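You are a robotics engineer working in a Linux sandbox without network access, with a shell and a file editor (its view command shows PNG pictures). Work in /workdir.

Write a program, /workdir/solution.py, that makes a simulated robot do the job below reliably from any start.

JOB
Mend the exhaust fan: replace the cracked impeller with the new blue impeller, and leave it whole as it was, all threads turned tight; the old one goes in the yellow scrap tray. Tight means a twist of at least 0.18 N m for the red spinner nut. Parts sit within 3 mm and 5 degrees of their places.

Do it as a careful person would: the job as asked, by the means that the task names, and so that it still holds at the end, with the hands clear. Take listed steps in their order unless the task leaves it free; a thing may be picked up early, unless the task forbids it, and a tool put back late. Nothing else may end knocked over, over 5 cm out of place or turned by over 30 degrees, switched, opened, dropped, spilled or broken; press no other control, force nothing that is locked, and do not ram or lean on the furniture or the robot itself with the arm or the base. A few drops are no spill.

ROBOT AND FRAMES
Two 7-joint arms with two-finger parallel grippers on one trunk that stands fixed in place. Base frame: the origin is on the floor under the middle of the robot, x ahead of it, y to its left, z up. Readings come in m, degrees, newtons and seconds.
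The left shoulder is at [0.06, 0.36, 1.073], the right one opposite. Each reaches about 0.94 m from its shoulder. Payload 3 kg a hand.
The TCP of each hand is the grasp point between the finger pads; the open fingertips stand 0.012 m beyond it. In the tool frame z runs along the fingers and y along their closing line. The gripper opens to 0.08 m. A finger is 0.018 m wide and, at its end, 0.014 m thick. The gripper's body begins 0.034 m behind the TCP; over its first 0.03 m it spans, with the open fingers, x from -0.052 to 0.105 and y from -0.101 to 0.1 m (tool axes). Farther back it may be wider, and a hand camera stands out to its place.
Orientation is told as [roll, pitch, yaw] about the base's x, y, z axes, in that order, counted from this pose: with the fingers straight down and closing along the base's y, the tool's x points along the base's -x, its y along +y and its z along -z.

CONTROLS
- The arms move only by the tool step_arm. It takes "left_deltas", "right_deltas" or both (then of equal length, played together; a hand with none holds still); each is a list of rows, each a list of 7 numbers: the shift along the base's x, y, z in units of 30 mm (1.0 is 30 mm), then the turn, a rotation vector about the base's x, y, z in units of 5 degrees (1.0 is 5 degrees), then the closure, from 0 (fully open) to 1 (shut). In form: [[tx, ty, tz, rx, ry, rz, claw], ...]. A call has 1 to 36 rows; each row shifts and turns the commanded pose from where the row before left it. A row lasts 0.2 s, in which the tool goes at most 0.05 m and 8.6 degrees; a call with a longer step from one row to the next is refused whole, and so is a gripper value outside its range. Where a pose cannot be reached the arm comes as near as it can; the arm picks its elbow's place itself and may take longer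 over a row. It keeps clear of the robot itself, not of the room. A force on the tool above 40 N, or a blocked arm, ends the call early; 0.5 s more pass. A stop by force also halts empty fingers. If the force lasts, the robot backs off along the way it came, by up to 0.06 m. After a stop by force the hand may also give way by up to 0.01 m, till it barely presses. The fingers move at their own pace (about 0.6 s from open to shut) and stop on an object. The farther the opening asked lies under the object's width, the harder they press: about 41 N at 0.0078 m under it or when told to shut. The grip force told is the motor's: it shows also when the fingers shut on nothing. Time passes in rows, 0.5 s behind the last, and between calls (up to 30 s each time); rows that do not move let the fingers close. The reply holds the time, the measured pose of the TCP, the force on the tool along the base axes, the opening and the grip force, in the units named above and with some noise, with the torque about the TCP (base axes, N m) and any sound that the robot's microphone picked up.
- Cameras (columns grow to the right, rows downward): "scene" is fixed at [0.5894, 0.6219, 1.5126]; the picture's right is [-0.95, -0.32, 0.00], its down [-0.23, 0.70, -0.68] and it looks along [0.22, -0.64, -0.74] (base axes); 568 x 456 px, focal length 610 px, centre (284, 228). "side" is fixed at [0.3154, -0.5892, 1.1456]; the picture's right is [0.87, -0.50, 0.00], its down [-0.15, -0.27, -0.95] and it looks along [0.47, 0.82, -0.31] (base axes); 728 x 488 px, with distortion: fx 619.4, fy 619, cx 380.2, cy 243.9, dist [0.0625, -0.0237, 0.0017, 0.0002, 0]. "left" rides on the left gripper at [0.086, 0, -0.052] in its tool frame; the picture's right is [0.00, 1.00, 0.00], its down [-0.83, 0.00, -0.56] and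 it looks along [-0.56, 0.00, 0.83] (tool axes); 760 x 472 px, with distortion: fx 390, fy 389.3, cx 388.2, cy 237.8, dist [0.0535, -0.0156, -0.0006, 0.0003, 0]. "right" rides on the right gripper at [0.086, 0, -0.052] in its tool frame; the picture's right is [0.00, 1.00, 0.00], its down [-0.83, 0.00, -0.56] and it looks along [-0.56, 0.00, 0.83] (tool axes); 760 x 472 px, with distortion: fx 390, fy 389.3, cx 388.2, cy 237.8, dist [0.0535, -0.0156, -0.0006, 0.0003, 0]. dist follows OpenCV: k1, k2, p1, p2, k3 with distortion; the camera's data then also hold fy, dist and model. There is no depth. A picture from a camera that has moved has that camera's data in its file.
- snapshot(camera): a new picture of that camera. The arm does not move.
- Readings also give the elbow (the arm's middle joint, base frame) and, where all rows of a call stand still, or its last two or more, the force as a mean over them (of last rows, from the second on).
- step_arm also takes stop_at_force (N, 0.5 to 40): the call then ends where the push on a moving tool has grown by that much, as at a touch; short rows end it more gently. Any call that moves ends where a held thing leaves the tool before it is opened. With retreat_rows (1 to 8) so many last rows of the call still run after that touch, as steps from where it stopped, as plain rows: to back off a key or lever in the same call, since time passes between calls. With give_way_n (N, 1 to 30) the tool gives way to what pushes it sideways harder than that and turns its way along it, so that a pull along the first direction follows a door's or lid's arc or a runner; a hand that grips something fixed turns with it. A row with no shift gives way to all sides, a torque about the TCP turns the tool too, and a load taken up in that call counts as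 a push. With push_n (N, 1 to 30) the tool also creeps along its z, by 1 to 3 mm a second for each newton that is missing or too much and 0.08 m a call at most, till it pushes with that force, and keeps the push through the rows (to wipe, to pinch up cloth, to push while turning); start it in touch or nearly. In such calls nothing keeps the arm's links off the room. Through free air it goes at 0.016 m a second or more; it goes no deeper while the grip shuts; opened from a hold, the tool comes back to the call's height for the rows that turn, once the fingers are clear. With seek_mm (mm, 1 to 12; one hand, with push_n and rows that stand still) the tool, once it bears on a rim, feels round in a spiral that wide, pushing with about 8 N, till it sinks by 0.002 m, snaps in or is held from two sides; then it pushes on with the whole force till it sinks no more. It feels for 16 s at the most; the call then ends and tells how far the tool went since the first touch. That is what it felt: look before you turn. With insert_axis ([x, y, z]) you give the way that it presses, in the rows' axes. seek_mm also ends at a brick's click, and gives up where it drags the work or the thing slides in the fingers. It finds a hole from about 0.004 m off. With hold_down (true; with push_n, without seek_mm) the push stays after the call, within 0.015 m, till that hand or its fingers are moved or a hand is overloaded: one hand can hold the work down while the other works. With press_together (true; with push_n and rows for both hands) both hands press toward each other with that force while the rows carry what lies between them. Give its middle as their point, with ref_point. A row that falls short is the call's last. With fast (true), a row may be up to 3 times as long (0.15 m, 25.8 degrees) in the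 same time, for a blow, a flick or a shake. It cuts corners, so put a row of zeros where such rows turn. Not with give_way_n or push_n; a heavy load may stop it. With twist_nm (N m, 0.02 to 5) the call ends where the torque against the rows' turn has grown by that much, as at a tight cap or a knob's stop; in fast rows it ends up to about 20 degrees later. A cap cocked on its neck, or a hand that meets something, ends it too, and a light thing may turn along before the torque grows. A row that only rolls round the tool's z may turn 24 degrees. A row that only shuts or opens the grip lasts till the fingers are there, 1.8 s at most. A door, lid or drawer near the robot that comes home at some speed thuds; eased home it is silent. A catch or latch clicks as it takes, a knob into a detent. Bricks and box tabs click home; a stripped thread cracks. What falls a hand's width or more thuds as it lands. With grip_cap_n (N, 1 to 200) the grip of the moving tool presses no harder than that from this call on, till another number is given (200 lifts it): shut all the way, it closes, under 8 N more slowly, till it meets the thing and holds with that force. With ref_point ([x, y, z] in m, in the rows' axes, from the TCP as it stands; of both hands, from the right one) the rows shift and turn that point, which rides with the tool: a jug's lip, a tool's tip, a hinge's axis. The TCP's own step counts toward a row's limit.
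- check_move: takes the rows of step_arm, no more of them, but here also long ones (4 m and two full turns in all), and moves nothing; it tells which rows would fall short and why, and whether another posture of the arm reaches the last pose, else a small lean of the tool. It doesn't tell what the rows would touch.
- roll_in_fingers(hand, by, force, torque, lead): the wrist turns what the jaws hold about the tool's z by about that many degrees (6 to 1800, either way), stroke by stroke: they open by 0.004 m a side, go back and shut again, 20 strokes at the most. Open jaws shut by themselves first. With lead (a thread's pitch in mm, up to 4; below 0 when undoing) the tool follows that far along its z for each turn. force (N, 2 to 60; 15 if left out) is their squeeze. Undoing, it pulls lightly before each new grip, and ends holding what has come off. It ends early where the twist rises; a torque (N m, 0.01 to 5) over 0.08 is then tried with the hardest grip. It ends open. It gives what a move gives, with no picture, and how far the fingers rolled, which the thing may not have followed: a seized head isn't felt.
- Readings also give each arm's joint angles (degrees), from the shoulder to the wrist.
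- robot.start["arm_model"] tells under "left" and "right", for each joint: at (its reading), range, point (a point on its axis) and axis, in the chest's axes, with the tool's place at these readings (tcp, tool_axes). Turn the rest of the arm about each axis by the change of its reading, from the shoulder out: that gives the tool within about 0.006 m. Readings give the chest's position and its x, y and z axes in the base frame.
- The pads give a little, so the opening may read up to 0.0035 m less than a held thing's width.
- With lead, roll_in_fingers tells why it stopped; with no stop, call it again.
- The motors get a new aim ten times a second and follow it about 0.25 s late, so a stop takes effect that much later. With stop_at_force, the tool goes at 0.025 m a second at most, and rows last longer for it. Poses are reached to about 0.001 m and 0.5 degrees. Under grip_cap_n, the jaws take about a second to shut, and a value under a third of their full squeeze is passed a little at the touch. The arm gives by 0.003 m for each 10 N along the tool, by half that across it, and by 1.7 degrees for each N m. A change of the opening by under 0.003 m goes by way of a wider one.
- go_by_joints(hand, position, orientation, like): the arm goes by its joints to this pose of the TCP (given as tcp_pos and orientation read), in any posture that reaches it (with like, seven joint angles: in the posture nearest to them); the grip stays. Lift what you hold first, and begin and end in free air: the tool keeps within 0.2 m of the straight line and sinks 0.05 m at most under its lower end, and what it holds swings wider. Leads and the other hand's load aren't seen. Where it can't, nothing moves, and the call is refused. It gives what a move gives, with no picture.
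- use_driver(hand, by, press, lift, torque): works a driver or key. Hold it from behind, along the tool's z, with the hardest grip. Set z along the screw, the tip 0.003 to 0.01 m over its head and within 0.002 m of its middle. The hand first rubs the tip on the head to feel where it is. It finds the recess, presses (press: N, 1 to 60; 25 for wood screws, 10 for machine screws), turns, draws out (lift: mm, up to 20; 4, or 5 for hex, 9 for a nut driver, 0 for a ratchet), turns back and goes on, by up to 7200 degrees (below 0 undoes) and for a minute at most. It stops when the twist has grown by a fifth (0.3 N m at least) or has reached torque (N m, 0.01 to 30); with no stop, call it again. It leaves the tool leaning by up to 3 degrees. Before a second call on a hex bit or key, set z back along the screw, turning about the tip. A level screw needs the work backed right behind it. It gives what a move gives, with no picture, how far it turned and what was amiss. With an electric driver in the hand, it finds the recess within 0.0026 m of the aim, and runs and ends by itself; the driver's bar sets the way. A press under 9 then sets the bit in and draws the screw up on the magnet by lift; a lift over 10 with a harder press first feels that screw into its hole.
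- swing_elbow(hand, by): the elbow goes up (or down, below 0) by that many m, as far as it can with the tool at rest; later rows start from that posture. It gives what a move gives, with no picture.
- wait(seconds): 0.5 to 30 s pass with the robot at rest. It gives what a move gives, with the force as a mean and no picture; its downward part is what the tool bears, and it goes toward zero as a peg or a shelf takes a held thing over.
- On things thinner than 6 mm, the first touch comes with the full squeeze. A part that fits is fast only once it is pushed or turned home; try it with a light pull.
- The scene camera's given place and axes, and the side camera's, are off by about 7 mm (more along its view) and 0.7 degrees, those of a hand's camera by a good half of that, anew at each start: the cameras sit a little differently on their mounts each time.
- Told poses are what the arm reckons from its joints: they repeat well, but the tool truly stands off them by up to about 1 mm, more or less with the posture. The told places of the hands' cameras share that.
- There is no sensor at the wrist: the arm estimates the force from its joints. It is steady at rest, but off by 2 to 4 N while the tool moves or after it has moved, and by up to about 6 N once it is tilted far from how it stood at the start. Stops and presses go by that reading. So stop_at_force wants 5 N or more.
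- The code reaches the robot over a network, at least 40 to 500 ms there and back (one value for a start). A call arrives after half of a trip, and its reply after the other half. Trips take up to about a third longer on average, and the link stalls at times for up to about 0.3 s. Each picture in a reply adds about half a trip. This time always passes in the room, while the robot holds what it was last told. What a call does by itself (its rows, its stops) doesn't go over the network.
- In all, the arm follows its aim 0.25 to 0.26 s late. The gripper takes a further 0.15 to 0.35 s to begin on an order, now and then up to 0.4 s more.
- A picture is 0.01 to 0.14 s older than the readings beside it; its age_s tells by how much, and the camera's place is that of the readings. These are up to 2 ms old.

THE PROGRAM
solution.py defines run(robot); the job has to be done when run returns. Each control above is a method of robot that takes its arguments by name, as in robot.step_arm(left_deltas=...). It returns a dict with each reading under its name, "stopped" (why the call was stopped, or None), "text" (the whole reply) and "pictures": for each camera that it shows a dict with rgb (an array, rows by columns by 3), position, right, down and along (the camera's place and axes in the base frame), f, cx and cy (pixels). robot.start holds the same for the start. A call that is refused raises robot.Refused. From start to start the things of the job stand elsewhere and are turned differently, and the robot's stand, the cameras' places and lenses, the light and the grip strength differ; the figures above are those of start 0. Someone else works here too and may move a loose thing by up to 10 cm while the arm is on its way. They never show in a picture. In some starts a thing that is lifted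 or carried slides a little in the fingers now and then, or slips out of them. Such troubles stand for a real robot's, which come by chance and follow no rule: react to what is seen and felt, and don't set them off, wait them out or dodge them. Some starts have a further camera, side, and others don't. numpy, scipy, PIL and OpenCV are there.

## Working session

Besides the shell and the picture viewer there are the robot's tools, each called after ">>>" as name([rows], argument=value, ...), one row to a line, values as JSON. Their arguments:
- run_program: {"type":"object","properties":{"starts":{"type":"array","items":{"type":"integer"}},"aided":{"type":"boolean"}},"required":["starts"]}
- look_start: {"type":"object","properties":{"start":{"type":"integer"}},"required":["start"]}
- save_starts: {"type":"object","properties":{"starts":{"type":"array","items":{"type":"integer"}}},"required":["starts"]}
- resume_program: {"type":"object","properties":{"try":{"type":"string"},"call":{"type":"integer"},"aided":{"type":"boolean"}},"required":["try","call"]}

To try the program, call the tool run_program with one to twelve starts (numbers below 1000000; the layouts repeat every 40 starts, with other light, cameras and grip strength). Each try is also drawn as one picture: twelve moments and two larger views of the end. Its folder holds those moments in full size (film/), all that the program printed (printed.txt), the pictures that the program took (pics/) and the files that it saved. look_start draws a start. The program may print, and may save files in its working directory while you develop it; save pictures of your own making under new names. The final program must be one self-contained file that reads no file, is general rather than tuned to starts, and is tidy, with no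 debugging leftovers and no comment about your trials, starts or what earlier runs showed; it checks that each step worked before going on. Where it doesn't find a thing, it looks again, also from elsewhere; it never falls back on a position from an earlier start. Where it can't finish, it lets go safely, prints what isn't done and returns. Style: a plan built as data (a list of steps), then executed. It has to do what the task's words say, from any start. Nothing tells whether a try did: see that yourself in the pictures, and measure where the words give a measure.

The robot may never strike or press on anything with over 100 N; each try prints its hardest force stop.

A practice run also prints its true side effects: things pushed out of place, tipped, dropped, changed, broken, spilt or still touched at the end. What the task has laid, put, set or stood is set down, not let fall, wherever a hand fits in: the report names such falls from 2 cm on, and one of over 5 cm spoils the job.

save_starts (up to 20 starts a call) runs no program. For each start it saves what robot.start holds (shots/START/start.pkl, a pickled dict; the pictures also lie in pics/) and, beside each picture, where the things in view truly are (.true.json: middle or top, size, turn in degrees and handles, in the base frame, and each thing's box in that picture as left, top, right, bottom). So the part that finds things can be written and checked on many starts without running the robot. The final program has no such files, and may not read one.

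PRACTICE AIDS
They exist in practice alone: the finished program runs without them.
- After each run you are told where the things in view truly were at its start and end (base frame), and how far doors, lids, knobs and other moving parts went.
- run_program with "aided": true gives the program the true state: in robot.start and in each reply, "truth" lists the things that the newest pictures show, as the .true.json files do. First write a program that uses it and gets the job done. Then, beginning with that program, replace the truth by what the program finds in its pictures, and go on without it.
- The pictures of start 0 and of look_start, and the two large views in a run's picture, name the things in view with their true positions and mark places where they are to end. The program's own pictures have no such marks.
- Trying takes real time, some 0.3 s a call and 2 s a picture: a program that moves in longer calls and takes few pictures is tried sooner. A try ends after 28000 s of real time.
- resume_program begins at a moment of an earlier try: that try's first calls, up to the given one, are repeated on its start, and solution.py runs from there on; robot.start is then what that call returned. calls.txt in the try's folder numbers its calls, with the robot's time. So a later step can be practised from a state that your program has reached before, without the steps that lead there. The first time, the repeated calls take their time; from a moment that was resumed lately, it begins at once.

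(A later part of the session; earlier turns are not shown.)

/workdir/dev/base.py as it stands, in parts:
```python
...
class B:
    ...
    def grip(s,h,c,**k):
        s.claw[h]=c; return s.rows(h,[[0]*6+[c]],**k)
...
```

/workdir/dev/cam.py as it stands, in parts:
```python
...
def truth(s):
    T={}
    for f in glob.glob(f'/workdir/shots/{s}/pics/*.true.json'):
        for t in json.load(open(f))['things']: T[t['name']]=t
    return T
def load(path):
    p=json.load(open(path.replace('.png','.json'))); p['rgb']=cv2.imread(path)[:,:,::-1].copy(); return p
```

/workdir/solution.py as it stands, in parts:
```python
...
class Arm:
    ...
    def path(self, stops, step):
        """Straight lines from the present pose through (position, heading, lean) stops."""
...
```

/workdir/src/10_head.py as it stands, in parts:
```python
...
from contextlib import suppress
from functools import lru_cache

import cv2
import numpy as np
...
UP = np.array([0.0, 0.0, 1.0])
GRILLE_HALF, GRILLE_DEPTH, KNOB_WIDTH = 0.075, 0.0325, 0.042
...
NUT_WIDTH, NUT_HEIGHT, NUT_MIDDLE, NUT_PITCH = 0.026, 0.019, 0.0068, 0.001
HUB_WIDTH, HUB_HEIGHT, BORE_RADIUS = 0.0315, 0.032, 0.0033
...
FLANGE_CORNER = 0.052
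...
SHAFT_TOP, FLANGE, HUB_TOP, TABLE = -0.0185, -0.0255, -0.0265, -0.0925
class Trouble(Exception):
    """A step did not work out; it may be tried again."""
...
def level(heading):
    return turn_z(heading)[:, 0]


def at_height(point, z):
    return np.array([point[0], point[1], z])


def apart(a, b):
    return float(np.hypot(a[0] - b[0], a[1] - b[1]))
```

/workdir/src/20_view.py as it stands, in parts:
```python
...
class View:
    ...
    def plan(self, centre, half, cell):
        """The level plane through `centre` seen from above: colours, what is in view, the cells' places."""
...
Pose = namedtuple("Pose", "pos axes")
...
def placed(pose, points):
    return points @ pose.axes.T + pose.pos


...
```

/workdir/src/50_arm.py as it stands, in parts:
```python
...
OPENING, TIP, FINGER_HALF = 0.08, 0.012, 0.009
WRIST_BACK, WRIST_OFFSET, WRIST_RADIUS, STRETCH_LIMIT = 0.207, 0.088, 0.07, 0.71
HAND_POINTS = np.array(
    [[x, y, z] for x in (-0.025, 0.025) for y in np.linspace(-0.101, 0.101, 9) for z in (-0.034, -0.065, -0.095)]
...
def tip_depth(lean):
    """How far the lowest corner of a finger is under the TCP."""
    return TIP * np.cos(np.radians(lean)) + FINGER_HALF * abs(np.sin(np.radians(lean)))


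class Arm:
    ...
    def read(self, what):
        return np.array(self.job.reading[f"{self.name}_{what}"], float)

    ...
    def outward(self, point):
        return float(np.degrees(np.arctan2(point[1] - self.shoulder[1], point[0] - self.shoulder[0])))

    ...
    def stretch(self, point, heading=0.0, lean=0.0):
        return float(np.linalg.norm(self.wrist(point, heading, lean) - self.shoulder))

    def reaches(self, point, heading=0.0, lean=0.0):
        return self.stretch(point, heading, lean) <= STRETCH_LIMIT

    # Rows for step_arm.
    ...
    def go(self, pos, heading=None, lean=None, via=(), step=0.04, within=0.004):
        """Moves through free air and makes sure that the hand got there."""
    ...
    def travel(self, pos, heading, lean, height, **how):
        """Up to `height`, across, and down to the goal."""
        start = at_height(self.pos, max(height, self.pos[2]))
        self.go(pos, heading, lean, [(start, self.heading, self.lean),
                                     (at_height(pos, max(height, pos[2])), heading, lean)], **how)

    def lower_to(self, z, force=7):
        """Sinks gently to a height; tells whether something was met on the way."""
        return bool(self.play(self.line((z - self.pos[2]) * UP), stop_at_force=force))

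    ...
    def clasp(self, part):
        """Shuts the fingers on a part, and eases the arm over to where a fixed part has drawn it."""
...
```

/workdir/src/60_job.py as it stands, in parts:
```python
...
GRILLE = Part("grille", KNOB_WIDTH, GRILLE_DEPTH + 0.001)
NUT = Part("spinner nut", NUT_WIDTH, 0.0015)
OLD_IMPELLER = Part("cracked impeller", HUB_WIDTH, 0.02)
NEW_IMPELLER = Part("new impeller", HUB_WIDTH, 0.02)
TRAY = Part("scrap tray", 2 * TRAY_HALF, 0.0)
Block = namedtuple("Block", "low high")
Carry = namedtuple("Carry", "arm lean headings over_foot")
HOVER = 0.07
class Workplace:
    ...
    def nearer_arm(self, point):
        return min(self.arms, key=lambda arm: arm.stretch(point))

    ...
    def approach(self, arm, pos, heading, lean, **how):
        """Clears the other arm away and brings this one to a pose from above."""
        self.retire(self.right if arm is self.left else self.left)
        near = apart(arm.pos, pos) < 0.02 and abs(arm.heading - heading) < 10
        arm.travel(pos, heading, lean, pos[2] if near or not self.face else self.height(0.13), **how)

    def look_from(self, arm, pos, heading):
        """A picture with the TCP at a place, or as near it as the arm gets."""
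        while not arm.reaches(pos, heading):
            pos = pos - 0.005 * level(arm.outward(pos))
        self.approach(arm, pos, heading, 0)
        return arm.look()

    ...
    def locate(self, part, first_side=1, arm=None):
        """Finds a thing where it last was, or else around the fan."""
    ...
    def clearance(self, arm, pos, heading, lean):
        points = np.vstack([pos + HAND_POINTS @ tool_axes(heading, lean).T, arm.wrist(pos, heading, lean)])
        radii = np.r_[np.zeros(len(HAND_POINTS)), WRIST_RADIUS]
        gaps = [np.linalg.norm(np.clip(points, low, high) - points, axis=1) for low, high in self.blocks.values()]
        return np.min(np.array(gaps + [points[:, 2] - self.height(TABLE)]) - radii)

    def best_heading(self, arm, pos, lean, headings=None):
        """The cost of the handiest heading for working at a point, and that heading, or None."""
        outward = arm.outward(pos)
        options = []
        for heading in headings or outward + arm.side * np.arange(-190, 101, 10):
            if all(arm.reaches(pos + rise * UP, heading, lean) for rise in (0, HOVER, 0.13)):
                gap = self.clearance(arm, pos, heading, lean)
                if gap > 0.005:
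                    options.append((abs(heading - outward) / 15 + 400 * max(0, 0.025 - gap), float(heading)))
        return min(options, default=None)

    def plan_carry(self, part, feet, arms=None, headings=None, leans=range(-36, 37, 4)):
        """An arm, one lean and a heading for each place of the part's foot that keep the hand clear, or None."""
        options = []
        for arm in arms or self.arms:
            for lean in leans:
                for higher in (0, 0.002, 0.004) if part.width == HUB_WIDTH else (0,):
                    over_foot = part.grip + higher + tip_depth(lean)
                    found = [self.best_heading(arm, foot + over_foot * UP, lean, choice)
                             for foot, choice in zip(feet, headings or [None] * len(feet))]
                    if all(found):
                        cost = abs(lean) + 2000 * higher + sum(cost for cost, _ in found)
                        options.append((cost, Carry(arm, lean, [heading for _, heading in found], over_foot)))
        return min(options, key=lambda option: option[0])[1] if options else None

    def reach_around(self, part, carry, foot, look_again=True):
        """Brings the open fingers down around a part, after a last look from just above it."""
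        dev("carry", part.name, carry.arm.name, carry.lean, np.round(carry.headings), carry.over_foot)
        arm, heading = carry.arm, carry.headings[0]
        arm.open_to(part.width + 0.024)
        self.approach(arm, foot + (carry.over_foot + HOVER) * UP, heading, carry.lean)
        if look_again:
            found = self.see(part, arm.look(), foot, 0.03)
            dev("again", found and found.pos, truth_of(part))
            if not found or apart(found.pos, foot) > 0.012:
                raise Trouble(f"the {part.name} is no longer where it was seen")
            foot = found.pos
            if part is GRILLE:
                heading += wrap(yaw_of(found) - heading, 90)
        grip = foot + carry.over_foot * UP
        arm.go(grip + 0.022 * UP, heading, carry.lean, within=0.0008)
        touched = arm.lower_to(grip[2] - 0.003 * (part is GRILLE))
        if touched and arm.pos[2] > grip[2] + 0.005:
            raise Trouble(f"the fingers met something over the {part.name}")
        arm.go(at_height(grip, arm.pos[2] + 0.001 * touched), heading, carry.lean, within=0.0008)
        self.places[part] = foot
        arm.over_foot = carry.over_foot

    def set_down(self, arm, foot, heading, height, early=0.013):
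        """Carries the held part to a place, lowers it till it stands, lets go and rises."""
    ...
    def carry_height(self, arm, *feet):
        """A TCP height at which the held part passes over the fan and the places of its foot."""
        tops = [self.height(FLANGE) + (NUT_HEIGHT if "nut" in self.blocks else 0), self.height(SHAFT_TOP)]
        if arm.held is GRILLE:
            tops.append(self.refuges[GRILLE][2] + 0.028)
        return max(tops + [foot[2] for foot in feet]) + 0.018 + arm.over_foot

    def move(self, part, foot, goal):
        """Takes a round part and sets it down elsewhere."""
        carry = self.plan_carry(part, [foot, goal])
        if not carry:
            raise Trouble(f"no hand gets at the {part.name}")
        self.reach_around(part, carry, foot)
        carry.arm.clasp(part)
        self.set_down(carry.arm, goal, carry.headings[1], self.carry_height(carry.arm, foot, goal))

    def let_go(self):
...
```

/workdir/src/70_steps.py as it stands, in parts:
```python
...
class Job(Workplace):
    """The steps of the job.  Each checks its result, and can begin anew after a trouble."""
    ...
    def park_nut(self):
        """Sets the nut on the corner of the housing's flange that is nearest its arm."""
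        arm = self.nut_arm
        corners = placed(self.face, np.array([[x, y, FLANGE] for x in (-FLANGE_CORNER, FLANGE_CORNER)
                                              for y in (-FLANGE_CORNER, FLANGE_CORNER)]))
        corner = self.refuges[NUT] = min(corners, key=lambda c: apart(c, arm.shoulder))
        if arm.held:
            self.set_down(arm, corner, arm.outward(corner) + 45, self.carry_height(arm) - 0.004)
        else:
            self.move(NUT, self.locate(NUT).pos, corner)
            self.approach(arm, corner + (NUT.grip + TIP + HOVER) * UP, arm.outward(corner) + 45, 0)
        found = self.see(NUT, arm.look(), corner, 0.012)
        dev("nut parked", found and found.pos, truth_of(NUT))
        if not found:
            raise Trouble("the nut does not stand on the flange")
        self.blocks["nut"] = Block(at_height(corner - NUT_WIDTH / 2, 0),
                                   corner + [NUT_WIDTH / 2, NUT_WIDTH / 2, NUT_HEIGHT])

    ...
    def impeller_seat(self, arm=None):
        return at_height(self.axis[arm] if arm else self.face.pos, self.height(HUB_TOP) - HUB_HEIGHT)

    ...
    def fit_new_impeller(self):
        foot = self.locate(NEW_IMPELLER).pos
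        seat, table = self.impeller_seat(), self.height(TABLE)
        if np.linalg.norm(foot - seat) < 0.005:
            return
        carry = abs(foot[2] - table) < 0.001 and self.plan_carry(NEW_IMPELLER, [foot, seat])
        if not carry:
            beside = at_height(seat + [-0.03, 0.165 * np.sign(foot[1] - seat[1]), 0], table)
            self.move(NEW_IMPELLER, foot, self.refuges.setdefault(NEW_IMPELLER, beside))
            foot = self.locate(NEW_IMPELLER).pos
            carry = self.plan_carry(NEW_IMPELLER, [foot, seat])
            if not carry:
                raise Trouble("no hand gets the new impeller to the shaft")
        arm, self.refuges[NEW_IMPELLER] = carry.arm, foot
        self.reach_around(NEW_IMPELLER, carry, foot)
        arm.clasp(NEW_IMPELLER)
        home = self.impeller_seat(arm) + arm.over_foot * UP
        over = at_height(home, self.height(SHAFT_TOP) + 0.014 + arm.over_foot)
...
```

View /workdir/runs/019_start8/film.png

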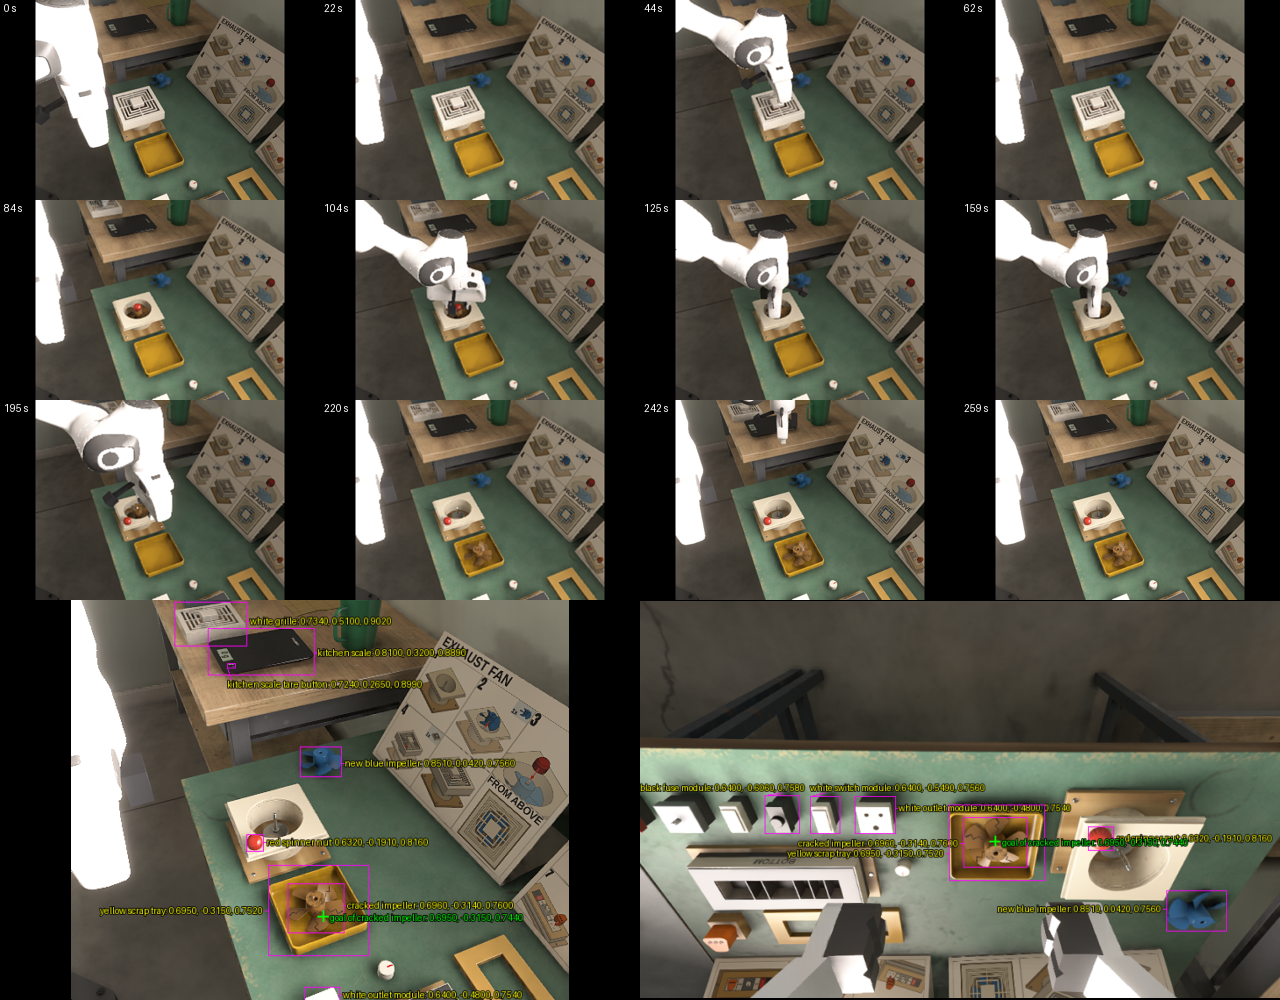

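```bash
cd /workdir; ls runs/019_start2; sed -n 20,50p runs/019_start2/calls.txt | cut -c1-330
```

```text
calls.txt
film
film.png
log.txt
pics
printed.txt
shots.json
solution.py
20 49.1 s step_arm
21 49.2 s snapshot
22 51.3 s step_arm
23 51.4 s snapshot
24 60.6 s step_arm
25 65.4 s step_arm
26 66.6 s step_arm
27 69.8 s step_arm
28 70.8 s step_arm
29 71.9 s step_arm
30 72.0 s snapshot
31 72.9 s step_arm
32 74.1 s step_arm
33 75.6 s step_arm
34 77.0 s step_arm
35 78.2 s step_arm
36 81.4 s step_arm
37 82.4 s step_arm
38 84.3 s step_arm
39 84.4 s snapshot
40 87.0 s step_arm
41 93.2 s step_arm
42 96.8 s step_arm
43 97.8 s step_arm
44 99.0 s step_arm
45 99.1 s snapshot
46 100.5 s step_arm
47 105.3 s step_arm
48 106.5 s step_arm
49 107.5 s step_arm
50 108.5 s step_arm
```

```bash
cd /workdir; cat dev/data.py dev/cam.py | head -60; cat > /tmp/lay.py <<'E'
import json,glob,numpy as np
for s in range(40):
    T={}
    for f in glob.glob(f'/workdir/shots/{s}/pics/*.true.json')+glob.glob(f'/workdir/shots/{s}/*.true.json'):
        d=json.load(open(f))
        d=d if isinstance(d,list) else d.get('things',d)
        for t in d: T[t['name']]=t
    g=np.array(T['white grille']['centre']); n=T.get('new blue impeller')
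    print(s,g[:2].round(3), None if n is None else (np.array(n['centre'])[:2].round(3),(np.array(n['centre'])-g)[:2].round(3)))
E
python3 /tmp/lay.py
```

```text
import sys,json,glob,os; sys.path.insert(0,'/workdir/dev')
import cam
exec(''.join(open(f).read() for f in sorted(glob.glob('/workdir/src/[1-4]*.py'))))
def shots(run):
    S=json.load(open(f'{run}/shots.json')); F=[f for f in sorted(glob.glob(f'{run}/pics/*.png')) if not os.path.basename(f).startswith('000')]
    assert len(S)==len(F),(len(S),len(F))
    for x,f in zip(S,F):
        x['file']=f; x['T']={t['name']:t for t in x['truth'] or []}
    return S
def view(x): return View(cam.load(x['file']),np.array(x['mount'] or [0]*6))
def hub(t): return at_height(np.array(t['centre'])-0.0022*level(t['yaw']),t['foot_top_z'][1])
def sheet(ims,cols,out='/workdir/pics/a.png'):
    H=max(i.shape[0] for i in ims); W=max(i.shape[1] for i in ims); c=np.zeros((-(-len(ims)//cols)*H,cols*W,3),np.uint8)
    for n,i in enumerate(ims):
        if i.ndim==2: i=np.dstack([i]*3)
        c[n//cols*H:n//cols*H+i.shape[0],n%cols*W:n%cols*W+i.shape[1]]=np.clip(i,0,255)
    cv2.imwrite(out,c[:,:,::-1])
import numpy as np, cv2, pickle, json, glob
def camR(p):
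    R=np.array([p['right'],p['down'],p['along']],float)
    u,_,vt=np.linalg.svd(R); return u@vt
def project(p,P):
    P=np.asarray(P,float); R=camR(p)
    q=(P-np.asarray(p['position']))@R.T
    x=q[...,0]/q[...,2]; y=q[...,1]/q[...,2]
    d=p.get('dist')
    if d is not None:
        k1,k2,p1,p2,k3=d; r2=x*x+y*y; s=1+k1*r2+k2*r2**2+k3*r2**3
        x,y=x*s+2*p1*x*y+p2*(r2+2*x*x), y*s+p1*(r2+2*y*y)+2*p2*x*y
    return np.stack([p['cx']+p['f']*x,p['cy']+p.get('fy',p['f'])*y],-1)
def rays(p,uv):
    uv=np.asarray(uv,float).reshape(-1,1,2)
    K=np.array([[p['f'],0,p['cx']],[0,p.get('fy',p['f']),p['cy']],[0,0,1]])
    n=cv2.undistortPoints(uv,K,np.array(p.get('dist',[0]*5),float)).reshape(-1,2)
    return np.c_[n,np.ones(len(n))]@camR(p)
def hit(p,uv,z):
    r=rays(p,uv); c=np.asarray(p['position']); return c+r*((z-c[2])/r[:,2:3])
def top(p,c,z,half,res):
    # rows: x decreasing, cols: y decreasing
    n=int(round(half/res)); a=-np.arange(-n,n+1)*res
    X,Y=np.meshgrid(c[0]+a,c[1]+a,indexing='ij')
    uv=project(p,np.stack([X,Y,np.full_like(X,z)],-1)).astype(np.float32)
    return cv2.remap(p['rgb'],uv[...,0],uv[...,1],cv2.INTER_CUBIC)
def start(s): return pickle.load(open(f'/workdir/shots/{s}/start.pkl','rb'))
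def truth(s):
    T={}
    for f in glob.glob(f'/workdir/shots/{s}/pics/*.true.json'):
        for t in json.load(open(f))['things']: T[t['name']]=t
    return T
def load(path):
    p=json.load(open(path.replace('.png','.json'))); p['rgb']=cv2.imread(path)[:,:,::-1].copy(); return p
0 [0.785 0.06 ] (array([0.732, 0.237]), array([-0.053,  0.177]))
1 [ 0.685 -0.04 ] (array([0.73 , 0.132]), array([0.045, 0.172]))
2 [0.735 0.01 ] (array([0.799, 0.149]), array([0.064, 0.139]))
3 [0.685 0.01 ] (array([0.739, 0.179]), array([0.054, 0.169]))
4 [0.685 0.01 ] (array([0.782, 0.171]), array([0.097, 0.161]))
5 [0.735 0.01 ] (array([0.712, 0.172]), array([-0.023,  0.162]))
6 [ 0.735 -0.14 ] (array([ 0.7  , -0.006]), array([-0.035,  0.134]))
7 [0.685 0.06 ] (array([0.719, 0.201]), array([0.034, 0.141]))
8 [ 0.685 -0.14 ] (array([0.851, 0.042]), array([0.166, 0.182]))
9 [ 0.735 -0.04 ] (array([0.794, 0.125]), array([0.059, 0.165]))
10 [0.735 0.06 ] (array([0.7  , 0.223]), array([-0.035,  0.163]))
11 [ 0.685 -0.09 ] (array([0.64 , 0.076]), array([-0.045,  0.166]))
12 [0.735 0.01 ] (array([0.746, 0.164]), array([0.011, 0.154]))
13 [0.685 0.01 ] (array([0.646, 0.184]), array([-0.039,  0.174]))
14 [0.685 0.01 ] (array([0.639, 0.169]), array([-0.046,  0.159]))
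15 [ 0.685 -0.04 ] (array([0.648, 0.084]), array([-0.037,  0.124]))
16 [0.735 0.01 ] (array([0.746, 0.167]), array([0.011, 0.157]))
17 [ 0.685 -0.04 ] (array([0.637, 0.123]), array([-0.048,  0.163]))
18 [0.685 0.01 ] (array([0.749, 0.185]), array([0.064, 0.175]))
19 [0.735 0.01 ] (array([0.785, 0.204]), array([0.05 , 0.194]))
20 [ 0.685 -0.09 ] (array([0.7  , 0.078]), array([0.015, 0.168]))
21 [0.685 0.01 ] (array([0.662, 0.203]), array([-0.023,  0.193]))
22 [ 0.685 -0.14 ] (array([0.661, 0.019]), array([-0.024,  0.159]))
23 [ 0.785 -0.04 ] (array([0.753, 0.117]), array([-0.032,  0.157]))
24 [ 0.735 -0.04 ] (array([0.828, 0.123]), array([0.093, 0.163]))
25 [ 0.785 -0.04 ] (array([0.803, 0.136]), array([0.018, 0.176]))
26 [ 0.735 -0.04 ] (array([0.65 , 0.121]), array([-0.085,  0.161]))
27 [0.785 0.06 ] (array([0.807, 0.225]), array([0.022, 0.165]))
28 [ 0.685 -0.14 ] (array([0.649, 0.025]), array([-0.036,  0.165]))
29 [0.785 0.06 ] (array([0.731, 0.214]), array([-0.054,  0.154]))
30 [ 0.685 -0.04 ] (array([0.701, 0.146]), array([0.016, 0.186]))
31 [0.735 0.01 ] (array([0.685, 0.175]), array([-0.05 ,  0.165]))
32 [ 0.685 -0.04 ] (array([0.661, 0.109]), array([-0.024,  0.149]))
33 [0.685 0.06 ] (array([0.628, 0.227]), array([-0.057,  0.167]))
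34 [ 0.685 -0.04 ] (array([0.714, 0.12 ]), array([0.029, 0.16 ]))
35 [ 0.735 -0.09 ] (array([0.683, 0.069]), array([-0.052,  0.159]))
36 [ 0.685 -0.04 ] (array([0.649, 0.113]), array([-0.036,  0.153]))
37 [0.685 0.01 ] (array([0.657, 0.168]), array([-0.028,  0.158]))
38 [ 0.685 -0.04 ] (array([0.811, 0.087]), array([0.126, 0.127]))
39 [ 0.735 -0.09 ] (array([0.71 , 0.068]), array([-0.025,  0.158]))
```

```bash
cd /workdir; cat > dev/plan.py <<'E'
import glob,sys
exec(''.join(open(f).read() for f in sorted(glob.glob('/workdir/src/[1-7]*.py'))))
def dev(*a): pass
class R:
    start={}
def mk(fx,fy):
    j=Job(R); j.face=Pose(np.array([fx,fy,0.8325]),np.eye(3))
    half=GRILLE_HALF
    j.blocks['fan']=Block(at_height(j.face.pos-half,0),j.face.pos+[half,half,FLANGE])
    c=j.face.pos+[-0.061,0.2695,0.049]
    j.blocks['bench']=Block(at_height(c,0),c+[1,1,0])
    arm=j.nearer_arm(j.face.pos)
    corners = placed(j.face, np.array([[x, y, FLANGE] for x in (-FLANGE_CORNER, FLANGE_CORNER) for y in (-FLANGE_CORNER, FLANGE_CORNER)]))
    corner=min(corners, key=lambda c: apart(c, arm.shoulder))
    j.blocks["nut"] = Block(at_height(corner - NUT_WIDTH / 2, 0), corner + [NUT_WIDTH / 2, NUT_WIDTH / 2, NUT_HEIGHT])
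    j.axis={a:j.face.pos for a in j.arms}
    return j
E
cat > /tmp/t.py <<'E'
exec(open('/workdir/dev/plan.py').read())
j=mk(0.685,-0.14); foot=np.array([0.8515,0.0441,0.74])
for arm in j.arms:
    res=[]
    for lean in range(-60,61,4):
        pos=foot+(0.02+tip_depth(lean))*UP
        for h in arm.outward(pos)+arm.side*np.arange(-190,171,5):
            s=max(arm.stretch(pos+r*UP,h,lean) for r in (0,0.07,0.13))
            if s<0.725: res.append((round(j.clearance(arm,pos,h,lean),4),round(s,3),lean,round(h)))
    res.sort(reverse=True); print(arm.name,res[:25])
    print([r for r in res if abs(r[2])<=36][:10])
E
python3 /tmp/t.py
```

```text
left [(np.float64(0.0131), 0.722, -52, -142), (np.float64(0.0114), 0.722, -48, -142), (np.float64(0.0101), 0.722, -56, -142), (np.float64(0.0096), 0.723, -44, -142), (np.float64(0.0087), 0.712, -56, -147), (np.float64(0.0072), 0.712, -52, -147), (np.float64(0.0058), 0.722, -60, -142), (np.float64(0.0058), 0.712, -60, -147), (np.float64(0.0056), 0.713, -48, -147), (np.float64(0.0044), 0.702, -60, -152), (np.float64(0.004), 0.715, -44, -147), (np.float64(0.0031), 0.703, -56, -152), (np.float64(0.0024), 0.717, -40, -147), (np.float64(0.0018), 0.717, 40, 33), (np.float64(0.0018), 0.703, -52, -152), (np.float64(0.0008), 0.72, 36, 33), (np.float64(0.0008), 0.72, -36, -147), (np.float64(0.0005), 0.705, -48, -152), (np.float64(0.0), 0.725, 20, 18), (np.float64(0.0), 0.725, -20, -162), (np.float64(0.0), 0.724, 16, -2), (np.float64(0.0), 0.724, 16, -42), (np.float64(0.0), 0.724, -16, 138), (np.float64(0.0), 0.724, -16, -182), (np.float64(0.0), 0.723, 32, 33)]
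[(np.float64(0.0008), 0.72, 36, 33), (np.float64(0.0008), 0.72, -36, -147), (np.float64(0.0), 0.725, 20, 18), (np.float64(0.0), 0.725, -20, -162), (np.float64(0.0), 0.724, 16, -2), (np.float64(0.0), 0.724, 16, -42), (np.float64(0.0), 0.724, -16, 138), (np.float64(0.0), 0.724, -16, -182), (np.float64(0.0), 0.723, 32, 33), (np.float64(0.0), 0.723, 16, -7)]
right [(np.float64(0.0188), 0.724, -40, -123), (np.float64(0.0164), 0.723, -36, -133), (np.float64(0.0145), 0.725, -44, -118), (np.float64(0.0141), 0.721, -40, -128), (np.float64(0.0102), 0.721, -36, -138), (np.float64(0.01), 0.723, 36, 47), (np.float64(0.0099), 0.719, -40, -133), (np.float64(0.0092), 0.721, -44, -123), (np.float64(0.0063), 0.717, -40, -138), (np.float64(0.006), 0.722, -48, -118), (np.float64(0.0046), 0.72, -36, 217), (np.float64(0.0046), 0.72, -36, -143), (np.float64(0.0038), 0.718, -44, -128), (np.float64(0.0037), 0.716, -40, 217), (np.float64(0.0037), 0.716, -40, -143), (np.float64(0.0019), 0.72, 36, 37), (np.float64(0.0018), 0.721, 40, 52), (np.float64(0.0018), 0.719, 40, 47), (np.float64(0.0016), 0.716, 40, 37), (np.float64(0.0012), 0.716, 40, 32), (np.float64(0.0012), 0.716, -40, 212), (np.float64(0.0008), 0.724, 40, 57), (np.float64(0.0007), 0.721, 36, 42), (np.float64(0.0003), 0.717, 40, 42), (np.float64(0.0002), 0.718, -48, -123)]
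[(np.float64(0.0164), 0.723, -36, -133), (np.float64(0.0102), 0.721, -36, -138), (np.float64(0.01), 0.723, 36, 47), (np.float64(0.0046), 0.72, -36, 217), (np.float64(0.0046), 0.72, -36, -143), (np.float64(0.0019), 0.72, 36, 37), (np.float64(0.0007), 0.721, 36, 42), (np.float64(0.0), 0.725, 32, 32), (np.float64(0.0), 0.725, 32, 22), (np.float64(0.0), 0.725, -32, 212)]
```

```bash
cd /workdir; ls runs/019_start8/pics | tail -30 | head -40; ls runs/019_start8/film
```

```text
050_left.json
050_left.png
088_right.json
088_right.png
090_right.json
090_right.png
101_right.json
101_right.png
106_right.json
106_right.png
110_left.json
110_left.png
111_scene.json
111_scene.png
113_left.json
113_left.png
114_scene.json
114_scene.png
116_left.json
116_left.png
117_scene.json
117_scene.png
119_left.json
119_left.png
120_scene.json
120_scene.png
122_left.json
122_left.png
123_scene.json
123_scene.png
00_0s.png
01_22s.png
02_44s.png
03_62s.png
04_84s.png
05_104s.png
06_125s.png
07_159s.png
08_195s.png
09_220s.png
10_242s.png
11_259s.png
```

```bash
cd /workdir; cat > /tmp/t.py <<'E'
exec(open('/workdir/dev/plan.py').read())
j=mk(0.685,-0.14); foot=np.array([0.8515,0.0441,0.74])
for back in (0,0.005):
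  for arm in j.arms:
    res=[]
    for lean in range(-60,61,4):
        for h in arm.outward(foot)+arm.side*np.arange(-190,171,5):
            pos=foot+(0.02+tip_depth(lean))*UP-back*np.sign(lean)*level(h)
            s=max(arm.stretch(pos+r*UP,h,lean) for r in (0,0.07,0.13))
            if s<0.715: res.append((round(float(j.clearance(arm,pos,h,lean)),4),round(s,3),lean,round(h)))
    res.sort(reverse=True); print(back,arm.name,res[:12])
E
python3 /tmp/t.py; grep -n "" runs/019_start8/calls.txt | sed -n 78,90p
```

```text
0 left [(0.0087, 0.712, -56, -147), (0.0072, 0.712, -52, -147), (0.0058, 0.712, -60, -147), (0.0056, 0.713, -48, -147), (0.0044, 0.702, -60, -152), (0.004, 0.715, -44, -147), (0.0031, 0.703, -56, -152), (0.0018, 0.703, -52, -152), (0.0005, 0.705, -48, -152), (0.0, 0.715, 20, -2), (0.0, 0.715, -20, -182), (0.0, 0.714, 24, 13)]
0 right [(-0.0016, 0.715, -44, 192), (-0.0061, 0.715, -44, -138), (-0.0063, 0.715, 44, 42), (-0.0063, 0.715, 44, 12), (-0.0066, 0.714, -48, 187), (-0.007, 0.714, -52, 182), (-0.0071, 0.714, 44, 17), (-0.0071, 0.714, -44, 197), (-0.0097, 0.715, -60, 177), (-0.0097, 0.714, 44, 37), (-0.0097, 0.714, -44, 217), (-0.0097, 0.714, -44, -143)]
0.005 left [(0.0099, 0.71, -52, -147), (0.0083, 0.711, -48, -147), (0.0082, 0.709, -56, -147), (0.0068, 0.712, -44, -147), (0.0058, 0.709, -60, -147), (0.0058, 0.7, -60, -152), (0.0055, 0.7, -56, -152), (0.0052, 0.715, -40, -147), (0.0042, 0.701, -52, -152), (0.0028, 0.702, -48, -152), (0.0018, 0.715, 40, 33), (0.0015, 0.704, -44, -152)]
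0.005 right [(0.0099, 0.715, -40, -133), (0.0061, 0.713, -40, -138), (0.004, 0.714, -44, -128), (0.0033, 0.712, -40, 217), (0.0033, 0.712, -40, -143), (0.0023, 0.715, 36, 32), (0.0023, 0.715, -36, 212), (0.0018, 0.715, 40, 47), (0.0018, 0.711, 40, 32), (0.0018, 0.711, -40, 212), (0.0005, 0.714, -48, -123), (0.0, 0.715, 40, 7)]
78:78 210.9 s step_arm
79:79 214.2 s step_arm
80:80 215.4 s step_arm
81:81 216.5 s step_arm
82:82 216.6 s snapshot
83:83 220.3 s step_arm
84:84 223.7 s step_arm
85:85 223.8 s snapshot
86:86 227.6 s snapshot
87:87 229.7 s step_arm
88:88 229.7 s snapshot
89:89 234.6 s snapshot
90:90 236.1 s step_arm
```

View /workdir/runs/019_start8/pics/113_left.png

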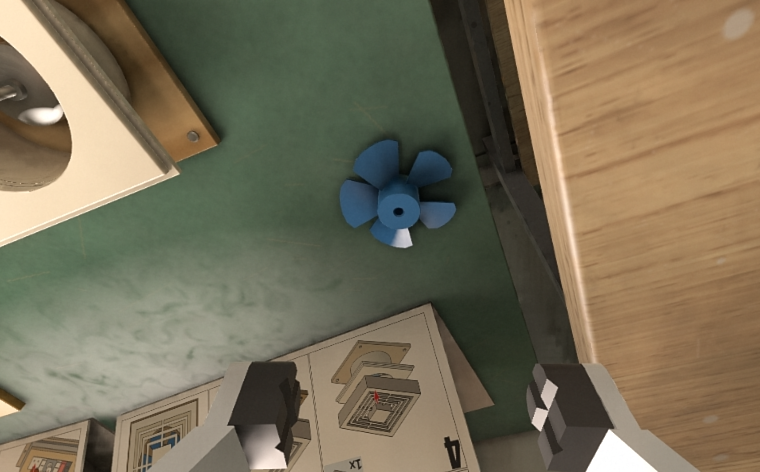

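```bash
cd /workdir; cat > dev/e5.py <<'E'
def run(robot):
    job = Job(robot)
    foot=np.array([0.8515,0.0441,0.74])
    for arm,lean,h in [(job.left,-52,-147),(job.left,-48,-147),(job.left,-44,-147),(job.left,-48,-142),(job.left,-52,-152),(job.left,-40,-147),(job.right,-40,-133),(job.right,-40,-143),(job.right,36,47),(job.right,-44,-143)]:
        pos=foot+(0.02+tip_depth(lean))*UP
        rows=arm.path([(at_height(pos,0.96),h,lean),(pos+0.07*UP,h,lean),(pos,h,lean)],0.04)
        # merge rows in pairs
        out=[]
        for i in range(0,len(rows),2):
            rr=np.array(rows[i:i+2]); R=Rotation.identity()
            for r in rr: R=Rotation.from_rotvec(r[3:6]*5,degrees=True)*R
            out.append([*rr[:,:3].sum(0),*(R.as_rotvec(degrees=True)/5),0.3])
        r=robot.check_move(**{f"{arm.name}_deltas":[[float(x) for x in o] for o in out]})
        print(arm.name,lean,h,round(arm.stretch(pos,h,lean),4),len(out),r["text"][:330])
E
cat src/[1-7]*.py dev/e5.py > solution.py
```

```text
(no output)
```

>>> resume_program(try="019_start8", call=85, aided=true)

```text
start 8: the program ran to its end; ended at 225 s after 10 calls; force stops 0; side effects: none; picture: runs/020_start8/film.png
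truly, at the start (base frame, m): new blue impeller middle [0.851, 0.042, 0.756], turned -103.0 degrees; red spinner nut middle [0.685, -0.14, 0.815], turned -90.0 degrees; white grille middle [0.685, -0.14, 0.822], turned -90.0 degrees; cracked impeller middle [0.685, -0.142, 0.79], turned -90.0 degrees; scrap top [0.695, -0.315, 0.744], turned -90.0 degrees; kitchen scale tare button middle [0.724, 0.265, 0.899], slid to -0.0 (shut 0.0, open 0.002); white outlet module middle [0.64, -0.48, 0.754], turned -90.0 degrees; yellow scrap tray middle [0.695, -0.315, 0.752], turned -90.0 degrees; kitchen scale middle [0.81, 0.32, 0.889], turned -90.0 degrees; white switch module middle [0.64, -0.549, 0.756], turned -90.0 degrees; speed knob middle [0.75, -0.455, 0.749], turned -90.0 degrees; black fuse module middle [0.64, -0.606, 0.758], turned -90.0 degrees; white switch module middle [0.64, -0.663, 0.756], turned -90.0 degrees
truly, at the end (base frame, m): new blue impeller middle [0.851, 0.042, 0.756], turned -103.0 degrees; red spinner nut middle [0.632, -0.191, 0.816], turned 6.0 degrees; white grille middle [0.734, 0.51, 0.902], turned -90.0 degrees; cracked impeller middle [0.696, -0.314, 0.76], turned -37.0 degrees; scrap top [0.695, -0.315, 0.744], turned -90.0 degrees; kitchen scale middle [0.81, 0.32, 0.889], turned -90.0 degrees; white outlet module middle [0.64, -0.48, 0.754], turned -90.0 degrees; yellow scrap tray middle [0.695, -0.315, 0.752], turned -90.0 degrees; white switch module middle [0.64, -0.549, 0.756], turned -90.0 degrees; black fuse module middle [0.64, -0.606, 0.758], turned -90.0 degrees; green mug middle [1.032, 0.274, 0.945], turned -160.0 degrees
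truly, parts that move: kitchen scale tare button slides from 0 (shut) to 2 (open) mm: -0 at the start, -0 to -0 on the way, -0 at the end; right test bench drawer slides from 0 (shut) to 385 (open) mm: 0 at the start, 0 to 0 on the way, 0 at the end; heat knob turns from 0 (shut) to 270 (open) degrees: 0 at the start, 0 to 0 on the way, 0 at the end
left -52 -147 0.7116 12 left hand would fall short: row 4, 5, 6, 7, 8 (row 4: the arm is stretched; short by 0.01 m and 6.0 degrees; another posture of the arm reaches the last pose)
left -48 -147 0.7127 12 left hand would fall short: row 4, 5, 6, 7, 8 (row 4: the arm is stretched; short by 0.005 m and 3.0 degrees; another posture of the arm reaches the last pose)
left -44 -147 0.7144 12 left hand would fall short: row 5, 6, 7, 8 (row 5: the arm is stretched; short by 0.019 m and 13.0 degrees; another posture of the arm reaches the last pose)
left -48 -142 0.7218 12 left hand would fall short: row 4, 5, 6, 7, 8, 9, 12 (row 4: the arm is stretched; short by 0.012 m and 7.0 degrees; no clear posture reaches the last pose from here)
left -52 -152 0.7031 13 left hand would fall short: row 4, 5, 6, 7, 8 (row 4: the arm is stretched; short by 0.004 m and 3.0 degrees; another posture of the arm reaches the last pose)
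left -40 -147 0.7166 12 left hand would fall short: row 5, 6, 7 (row 5: the arm is stretched; short by 0.02 m and 13.0 degrees; another posture of the arm reaches the last pose)
right -40 -133 0.7191 13 right hand would fall short: row 9, 10, 11, 12, 13 (row 9: the arm would meet the other arm; short by 0.045 m and 11.0 degrees; no clear posture reaches the last pose from here)
right -40 -143 0.7164 14 right hand would fall short: row 9, 10, 11, 12, 13, 14 (row 9: the arm would meet the other arm; short by 0.011 m and 3.0 degrees; another posture of the arm reaches the last pose)
right 36 47 0.7232 10 right hand would fall short: row 7, 8, 9, 10 (row 7: the arm would meet the other arm; short by 0.051 m and 5.0 degrees; no clear posture reaches the last pose from here)
right -44 -143 0.7139 14 right hand would fall short: row 9, 10, 11, 12, 13, 14 (row 9: the arm would meet the other arm; short by 0.003 m and 1.0 degrees; another posture of the arm reaches the last pose)
```

```bash
cd /workdir; python3 - <<'E'
import re
def sub(f,a,b):
    s=open(f).read(); assert s.count(a)==1,(f,a,s.count(a)); open(f,'w').write(s.replace(a,b))
f='src/50_arm.py'
sub(f,"WRIST_BACK, WRIST_OFFSET, WRIST_RADIUS, STRETCH_LIMIT = 0.207, 0.088, 0.07, 0.71\n",
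"WRIST_BACK, WRIST_OFFSET, WRIST_RADIUS = 0.207, 0.088, 0.07\nEASY_STRETCH, FULL_STRETCH = 0.703, 0.714\n")
sub(f,'''    def reaches(self, point, heading=0.0, lean=0.0):
        return self.stretch(point, heading, lean) <= STRETCH_LIMIT
''','''    def drawn_in(self, point):
        """The place nearest to a point, and level with it, that the arm reaches with its fingers down."""
        while self.stretch(point) > EASY_STRETCH:
            point = point - 0.005 * level(self.outward(point))
        return point
''')
sub(f,'''        """Up to `height`, across, and down to the goal."""
        start = at_height(self.pos, max(height, self.pos[2]))
        self.go(pos, heading, lean, [(start, self.heading, self.lean),
                                     (at_height(pos, max(height, pos[2])), heading, lean)], **how)
''','''        """Up to `height`, across, and down to the goal; an empty hand stands upright for a wide turn."""
        start, end = at_height(self.pos, max(height, self.pos[2])), at_height(pos, max(height, pos[2]))
        upright = []
        if not self.held and abs(heading - self.heading) > 45:
            upright = [(self.drawn_in(start), self.heading, 0), (self.drawn_in(end), heading, 0)]
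        self.go(pos, heading, lean, [(start, self.heading, self.lean), *upright, (end, heading, lean)], **how)
''')
f='src/60_job.py'
sub(f,'''        while not arm.reaches(pos, heading):
            pos = pos - 0.005 * level(arm.outward(pos))
        self.approach(arm, pos, heading, 0)
''','''        self.approach(arm, arm.drawn_in(pos), heading, 0)
''')
sub(f,'''        for heading in headings or outward + arm.side * np.arange(-190, 101, 10):
            if all(arm.reaches(pos + rise * UP, heading, lean) for rise in (0, HOVER, 0.13)):
                gap = self.clearance(arm, pos, heading, lean)
                if gap > 0.005:
                    options.append((abs(heading - outward) / 15 + 400 * max(0, 0.025 - gap), float(heading)))
        return min(options, default=None)

    def plan_carry(self, part, feet, arms=None, headings=None, leans=range(-36, 37, 4)):
        """An arm, one lean and a heading for each place of the part's foot that keep the hand clear, or None."""
        options = []
        for arm in arms or self.arms:
            for lean in leans:
                for higher in (0, 0.002, 0.004) if part.width == HUB_WIDTH else (0,):
                    over_foot = part.grip + higher + tip_depth(lean)
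                    found = [self.best_heading(arm, foot + over_foot * UP, lean, choice)
                             for foot, choice in zip(feet, headings or [None] * len(feet))]
                    if all(found):
                        cost = abs(lean) + 2000 * higher + sum(cost for cost, _ in found)
                        options.append((cost, Carry(arm, lean, [heading for _, heading in found], over_foot)))
        return min(options, key=lambda option: option[0])[1] if options else None
''','''        for heading in headings or outward + arm.side * np.arange(-190, 101, 10 if abs(lean) < 30 else 2.5):
            stretch = arm.stretch(pos, heading, lean)
            gap = self.clearance(arm, pos, heading, lean) if stretch < FULL_STRETCH else 0
            if gap > 0.005:
                cost = abs(heading - outward) / 15 + 400 * max(0, 0.025 - gap) + 1000 * max(0, stretch - EASY_STRETCH)
                options.append((cost, float(heading)))
        return min(options, default=None)

    def plan_carry(self, part, feet, arms=None, headings=None, leans=range(-36, 37, 4)):
        """An arm, one lean and a heading for each place of the part's foot that keep the hand clear, or None."""
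        least, best = np.inf, None
        higher_grips = (0, 0.002, 0.004) if part.width == HUB_WIDTH else (0,)
        for lean, higher, arm in product(sorted(leans, key=abs), higher_grips, arms or self.arms):
            cost, over_foot, chosen = abs(lean) + 2000 * higher, part.grip + higher + tip_depth(lean), []
            for foot, choice in zip(feet, headings or [None] * len(feet)):
                found = cost < least and self.best_heading(arm, foot + over_foot * UP, lean, choice)
                cost += found[0] if found else np.inf
                chosen.append(found and found[1])
            if cost < least:
                least, best = cost, Carry(arm, lean, chosen, over_foot)
        return best
''')
sub(f,'''        touched = arm.lower_to(grip[2] - 0.003 * (part is GRILLE))
''','''        touched = arm.lower_to(grip[2] - 0.008 * (part is GRILLE))
''')
sub(f,"arm.pos[2] + 0.001 * touched), heading","arm.pos[2] + 0.0012 * touched), heading")
sub(f,'''    def move(self, part, foot, goal):
        """Takes a round part and sets it down elsewhere."""
        carry = self.plan_carry(part, [foot, goal])
        if not carry:
            raise Trouble(f"no hand gets at the {part.name}")
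        self.reach_around(part, carry, foot)
        carry.arm.clasp(part)
        self.set_down(carry.arm, goal, carry.headings[1], self.carry_height(carry.arm, foot, goal))
''','''    def move(self, part, foot, goals):
        """Takes a round part and sets it down at the first of the places that the same grip gets to."""
        for goal in goals:
            carry = self.plan_carry(part, [foot, goal], leans=range(-52, 53, 4))
            if carry:
                self.refuges[part] = goal
                self.reach_around(part, carry, foot)
                carry.arm.clasp(part)
                self.set_down(carry.arm, goal, carry.headings[1], self.carry_height(carry.arm, foot, goal))
                return
        raise Trouble(f"no hand gets at the {part.name}")
''')
f='src/10_head.py'
sub(f,"from functools import lru_cache\n","from functools import lru_cache\nfrom itertools import product\n")
f='src/70_steps.py'
sub(f,"self.move(NUT, self.locate(NUT).pos, corner)","self.move(NUT, self.locate(NUT).pos, [corner])")
sub(f,'''            beside = at_height(seat + [-0.03, 0.165 * np.sign(foot[1] - seat[1]), 0], table)
            self.move(NEW_IMPELLER, foot, self.refuges.setdefault(NEW_IMPELLER, beside))
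''','''            free_side = np.sign(seat[1] - self.places[TRAY][1])
            self.move(NEW_IMPELLER, foot, [at_height(seat + [x, 0.15 * free_side, 0], table) for x in (-0.03, 0.02, 0.07)])
''')
E
cat > /tmp/t.py <<'E'
exec(open('/workdir/dev/plan.py').read())
import time,sys; sys.path.insert(0,'/workdir/dev'); import cam
def show(c): return None if c is None else (c.arm.name,c.lean,[round(h) for h in c.headings],round(c.over_foot,4))
for s in range(40):
    T=cam.truth(s); g=T['white grille']['centre']; j=mk(g[0],g[1]); t=time.time()
    foot=at_height(T['new blue impeller']['centre'],0.74); seat=j.impeller_seat()
    tray=np.array([g[0]+0.01,g[1]-0.175,0.744])
    c=j.plan_carry(NEW_IMPELLER,[foot,seat]); o=j.plan_carry(OLD_IMPELLER,[seat,tray])
    gr=j.plan_carry(GRILLE,[j.face.pos-GRILLE_DEPTH*UP]*2+[j.face.pos+[0.045,0.655,0.048]],[j.left],[[0.0]]*3,range(0,33,4))
    print(s,show(c),show(o),show(gr)[1],round(time.time()-t,1))
    if not c:
        for x in (-0.03,0.02,0.07):
            goal=at_height(seat+[x,0.15,0],0.74); print('   ',x,show(j.plan_carry(NEW_IMPELLER,[foot,goal],leans=range(-52,53,4))),show(j.plan_carry(NEW_IMPELLER,[goal,seat])),round(time.time()-t,1))
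E
python3 /tmp/t.py
```

```text
0 ('left', 0, [50, -22], np.float64(0.032)) ('right', 16, [50, 48], np.float64(0.034)) 20 0.3
1 ('left', 0, [51, 7], np.float64(0.032)) ('right', 0, [27, 63], np.float64(0.032)) 0 0.1
2 ('left', 0, [54, -27], np.float64(0.032)) ('right', 0, [-11, 66], np.float64(0.032)) 0 0.1
3 ('left', 0, [55, -29], np.float64(0.032)) ('right', 0, [-9, 57], np.float64(0.032)) 0 0.1
4 ('left', 0, [45, -29], np.float64(0.032)) ('right', 0, [-9, 57], np.float64(0.032)) 0 0.1
5 ('left', 0, [74, -27], np.float64(0.032)) ('right', 0, [-11, 66], np.float64(0.032)) 0 0.2
6 ('right', 0, [79, 18], np.float64(0.032)) ('right', 0, [18, 64], np.float64(0.032)) 20 0.1
7 ('left', 0, [-84, -26], np.float64(0.032)) ('right', 0, [-6, 61], np.float64(0.032)) 0 0.1
8 None ('right', 0, [19, 64], np.float64(0.032)) 4 0.4
    -0.03 ('left', -52, [-149, -188], np.float64(0.0345)) ('right', 0, [72, 19], np.float64(0.032)) 1.3
    0.02 None ('right', 0, [60, 19], np.float64(0.032)) 2.2
    0.07 ('right', -40, [217, 216], np.float64(0.039)) ('right', 0, [38, 19], np.float64(0.032)) 3.1
9 ('left', 0, [42, 9], np.float64(0.032)) ('right', 0, [25, 62], np.float64(0.032)) 0 0.1
10 ('left', 0, [-52, -24], np.float64(0.032)) ('right', 4, [-18, 60], np.float64(0.0326)) 4 0.1
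11 ('right', 0, [57, 23], np.float64(0.032)) ('right', 0, [23, 59], np.float64(0.032)) 0 0.1
12 ('left', 0, [84, -27], np.float64(0.032)) ('right', 0, [-11, 66], np.float64(0.032)) 0 0.1
13 ('left', 0, [53, -29], np.float64(0.032)) ('right', 0, [-9, 57], np.float64(0.032)) 0 0.1
14 ('left', 0, [-58, -29], np.float64(0.032)) ('right', 0, [-9, 57], np.float64(0.032)) 0 0.1
15 ('right', 0, [87, 27], np.float64(0.032)) ('right', 0, [27, 63], np.float64(0.032)) 0 0.1
16 ('left', 0, [84, -27], np.float64(0.032)) ('right', 0, [-11, 66], np.float64(0.032)) 0 0.1
17 ('left', 0, [-52, 7], np.float64(0.032)) ('right', 0, [27, 63], np.float64(0.032)) 0 0.1
18 ('left', 0, [56, -29], np.float64(0.032)) ('right', 0, [-9, 57], np.float64(0.032)) 0 0.1
19 ('left', 0, [68, -27], np.float64(0.032)) ('right', 0, [-11, 66], np.float64(0.032)) 0 0.1
20 ('right', 0, [54, 23], np.float64(0.032)) ('right', 0, [23, 59], np.float64(0.032)) 0 0.1
21 ('left', 0, [55, -29], np.float64(0.032)) ('right', 0, [-9, 57], np.float64(0.032)) 0 0.1
22 ('right', 0, [62, 19], np.float64(0.032)) ('right', 0, [19, 64], np.float64(0.032)) 4 0.1
23 ('left', 12, [-49, -49], np.float64(0.0336)) ('right', 0, [24, 61], np.float64(0.032)) 16 0.3
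24 ('left', 8, [23, -91], np.float64(0.0331)) ('right', 0, [25, 62], np.float64(0.032)) 0 0.2
25 ('left', -12, [73, -199], np.float64(0.0336)) ('right', 0, [24, 61], np.float64(0.032)) 16 0.5
26 ('right', 0, [69, 25], np.float64(0.032)) ('right', 0, [25, 62], np.float64(0.032)) 0 0.1
27 ('left', 0, [60, -22], np.float64(0.032)) ('right', 16, [50, 48], np.float64(0.034)) 20 0.3
28 ('right', 0, [63, 19], np.float64(0.032)) ('right', 0, [19, 64], np.float64(0.032)) 4 0.1
29 ('left', 0, [-52, -22], np.float64(0.032)) ('right', 16, [50, 48], np.float64(0.034)) 20 0.3
30 ('left', 0, [62, 7], np.float64(0.032)) ('right', 0, [27, 63], np.float64(0.032)) 0 0.2
31 ('left', 0, [-56, -27], np.float64(0.032)) ('right', 0, [-11, 66], np.float64(0.032)) 0 0.1
32 ('right', 0, [68, 27], np.float64(0.032)) ('right', 0, [27, 63], np.float64(0.032)) 0 0.1
33 ('left', 0, [-53, -26], np.float64(0.032)) ('right', 0, [-6, 61], np.float64(0.032)) 0 0.1
34 ('left', 0, [50, 7], np.float64(0.032)) ('right', 0, [27, 63], np.float64(0.032)) 0 0.1
35 ('right', 0, [-55, 22], np.float64(0.032)) ('right', 0, [22, 58], np.float64(0.032)) 8 0.1
36 ('right', 0, [69, 27], np.float64(0.032)) ('right', 0, [27, 63], np.float64(0.032)) 0 0.1
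37 ('left', 0, [-48, -29], np.float64(0.032)) ('right', 0, [-9, 57], np.float64(0.032)) 0 0.1
38 ('left', 4, [0, 17], np.float64(0.0326)) ('right', 0, [27, 63], np.float64(0.032)) 0 0.1
39 ('right', 0, [63, 22], np.float64(0.032)) ('right', 0, [22, 58], np.float64(0.032)) 8 0.1
```

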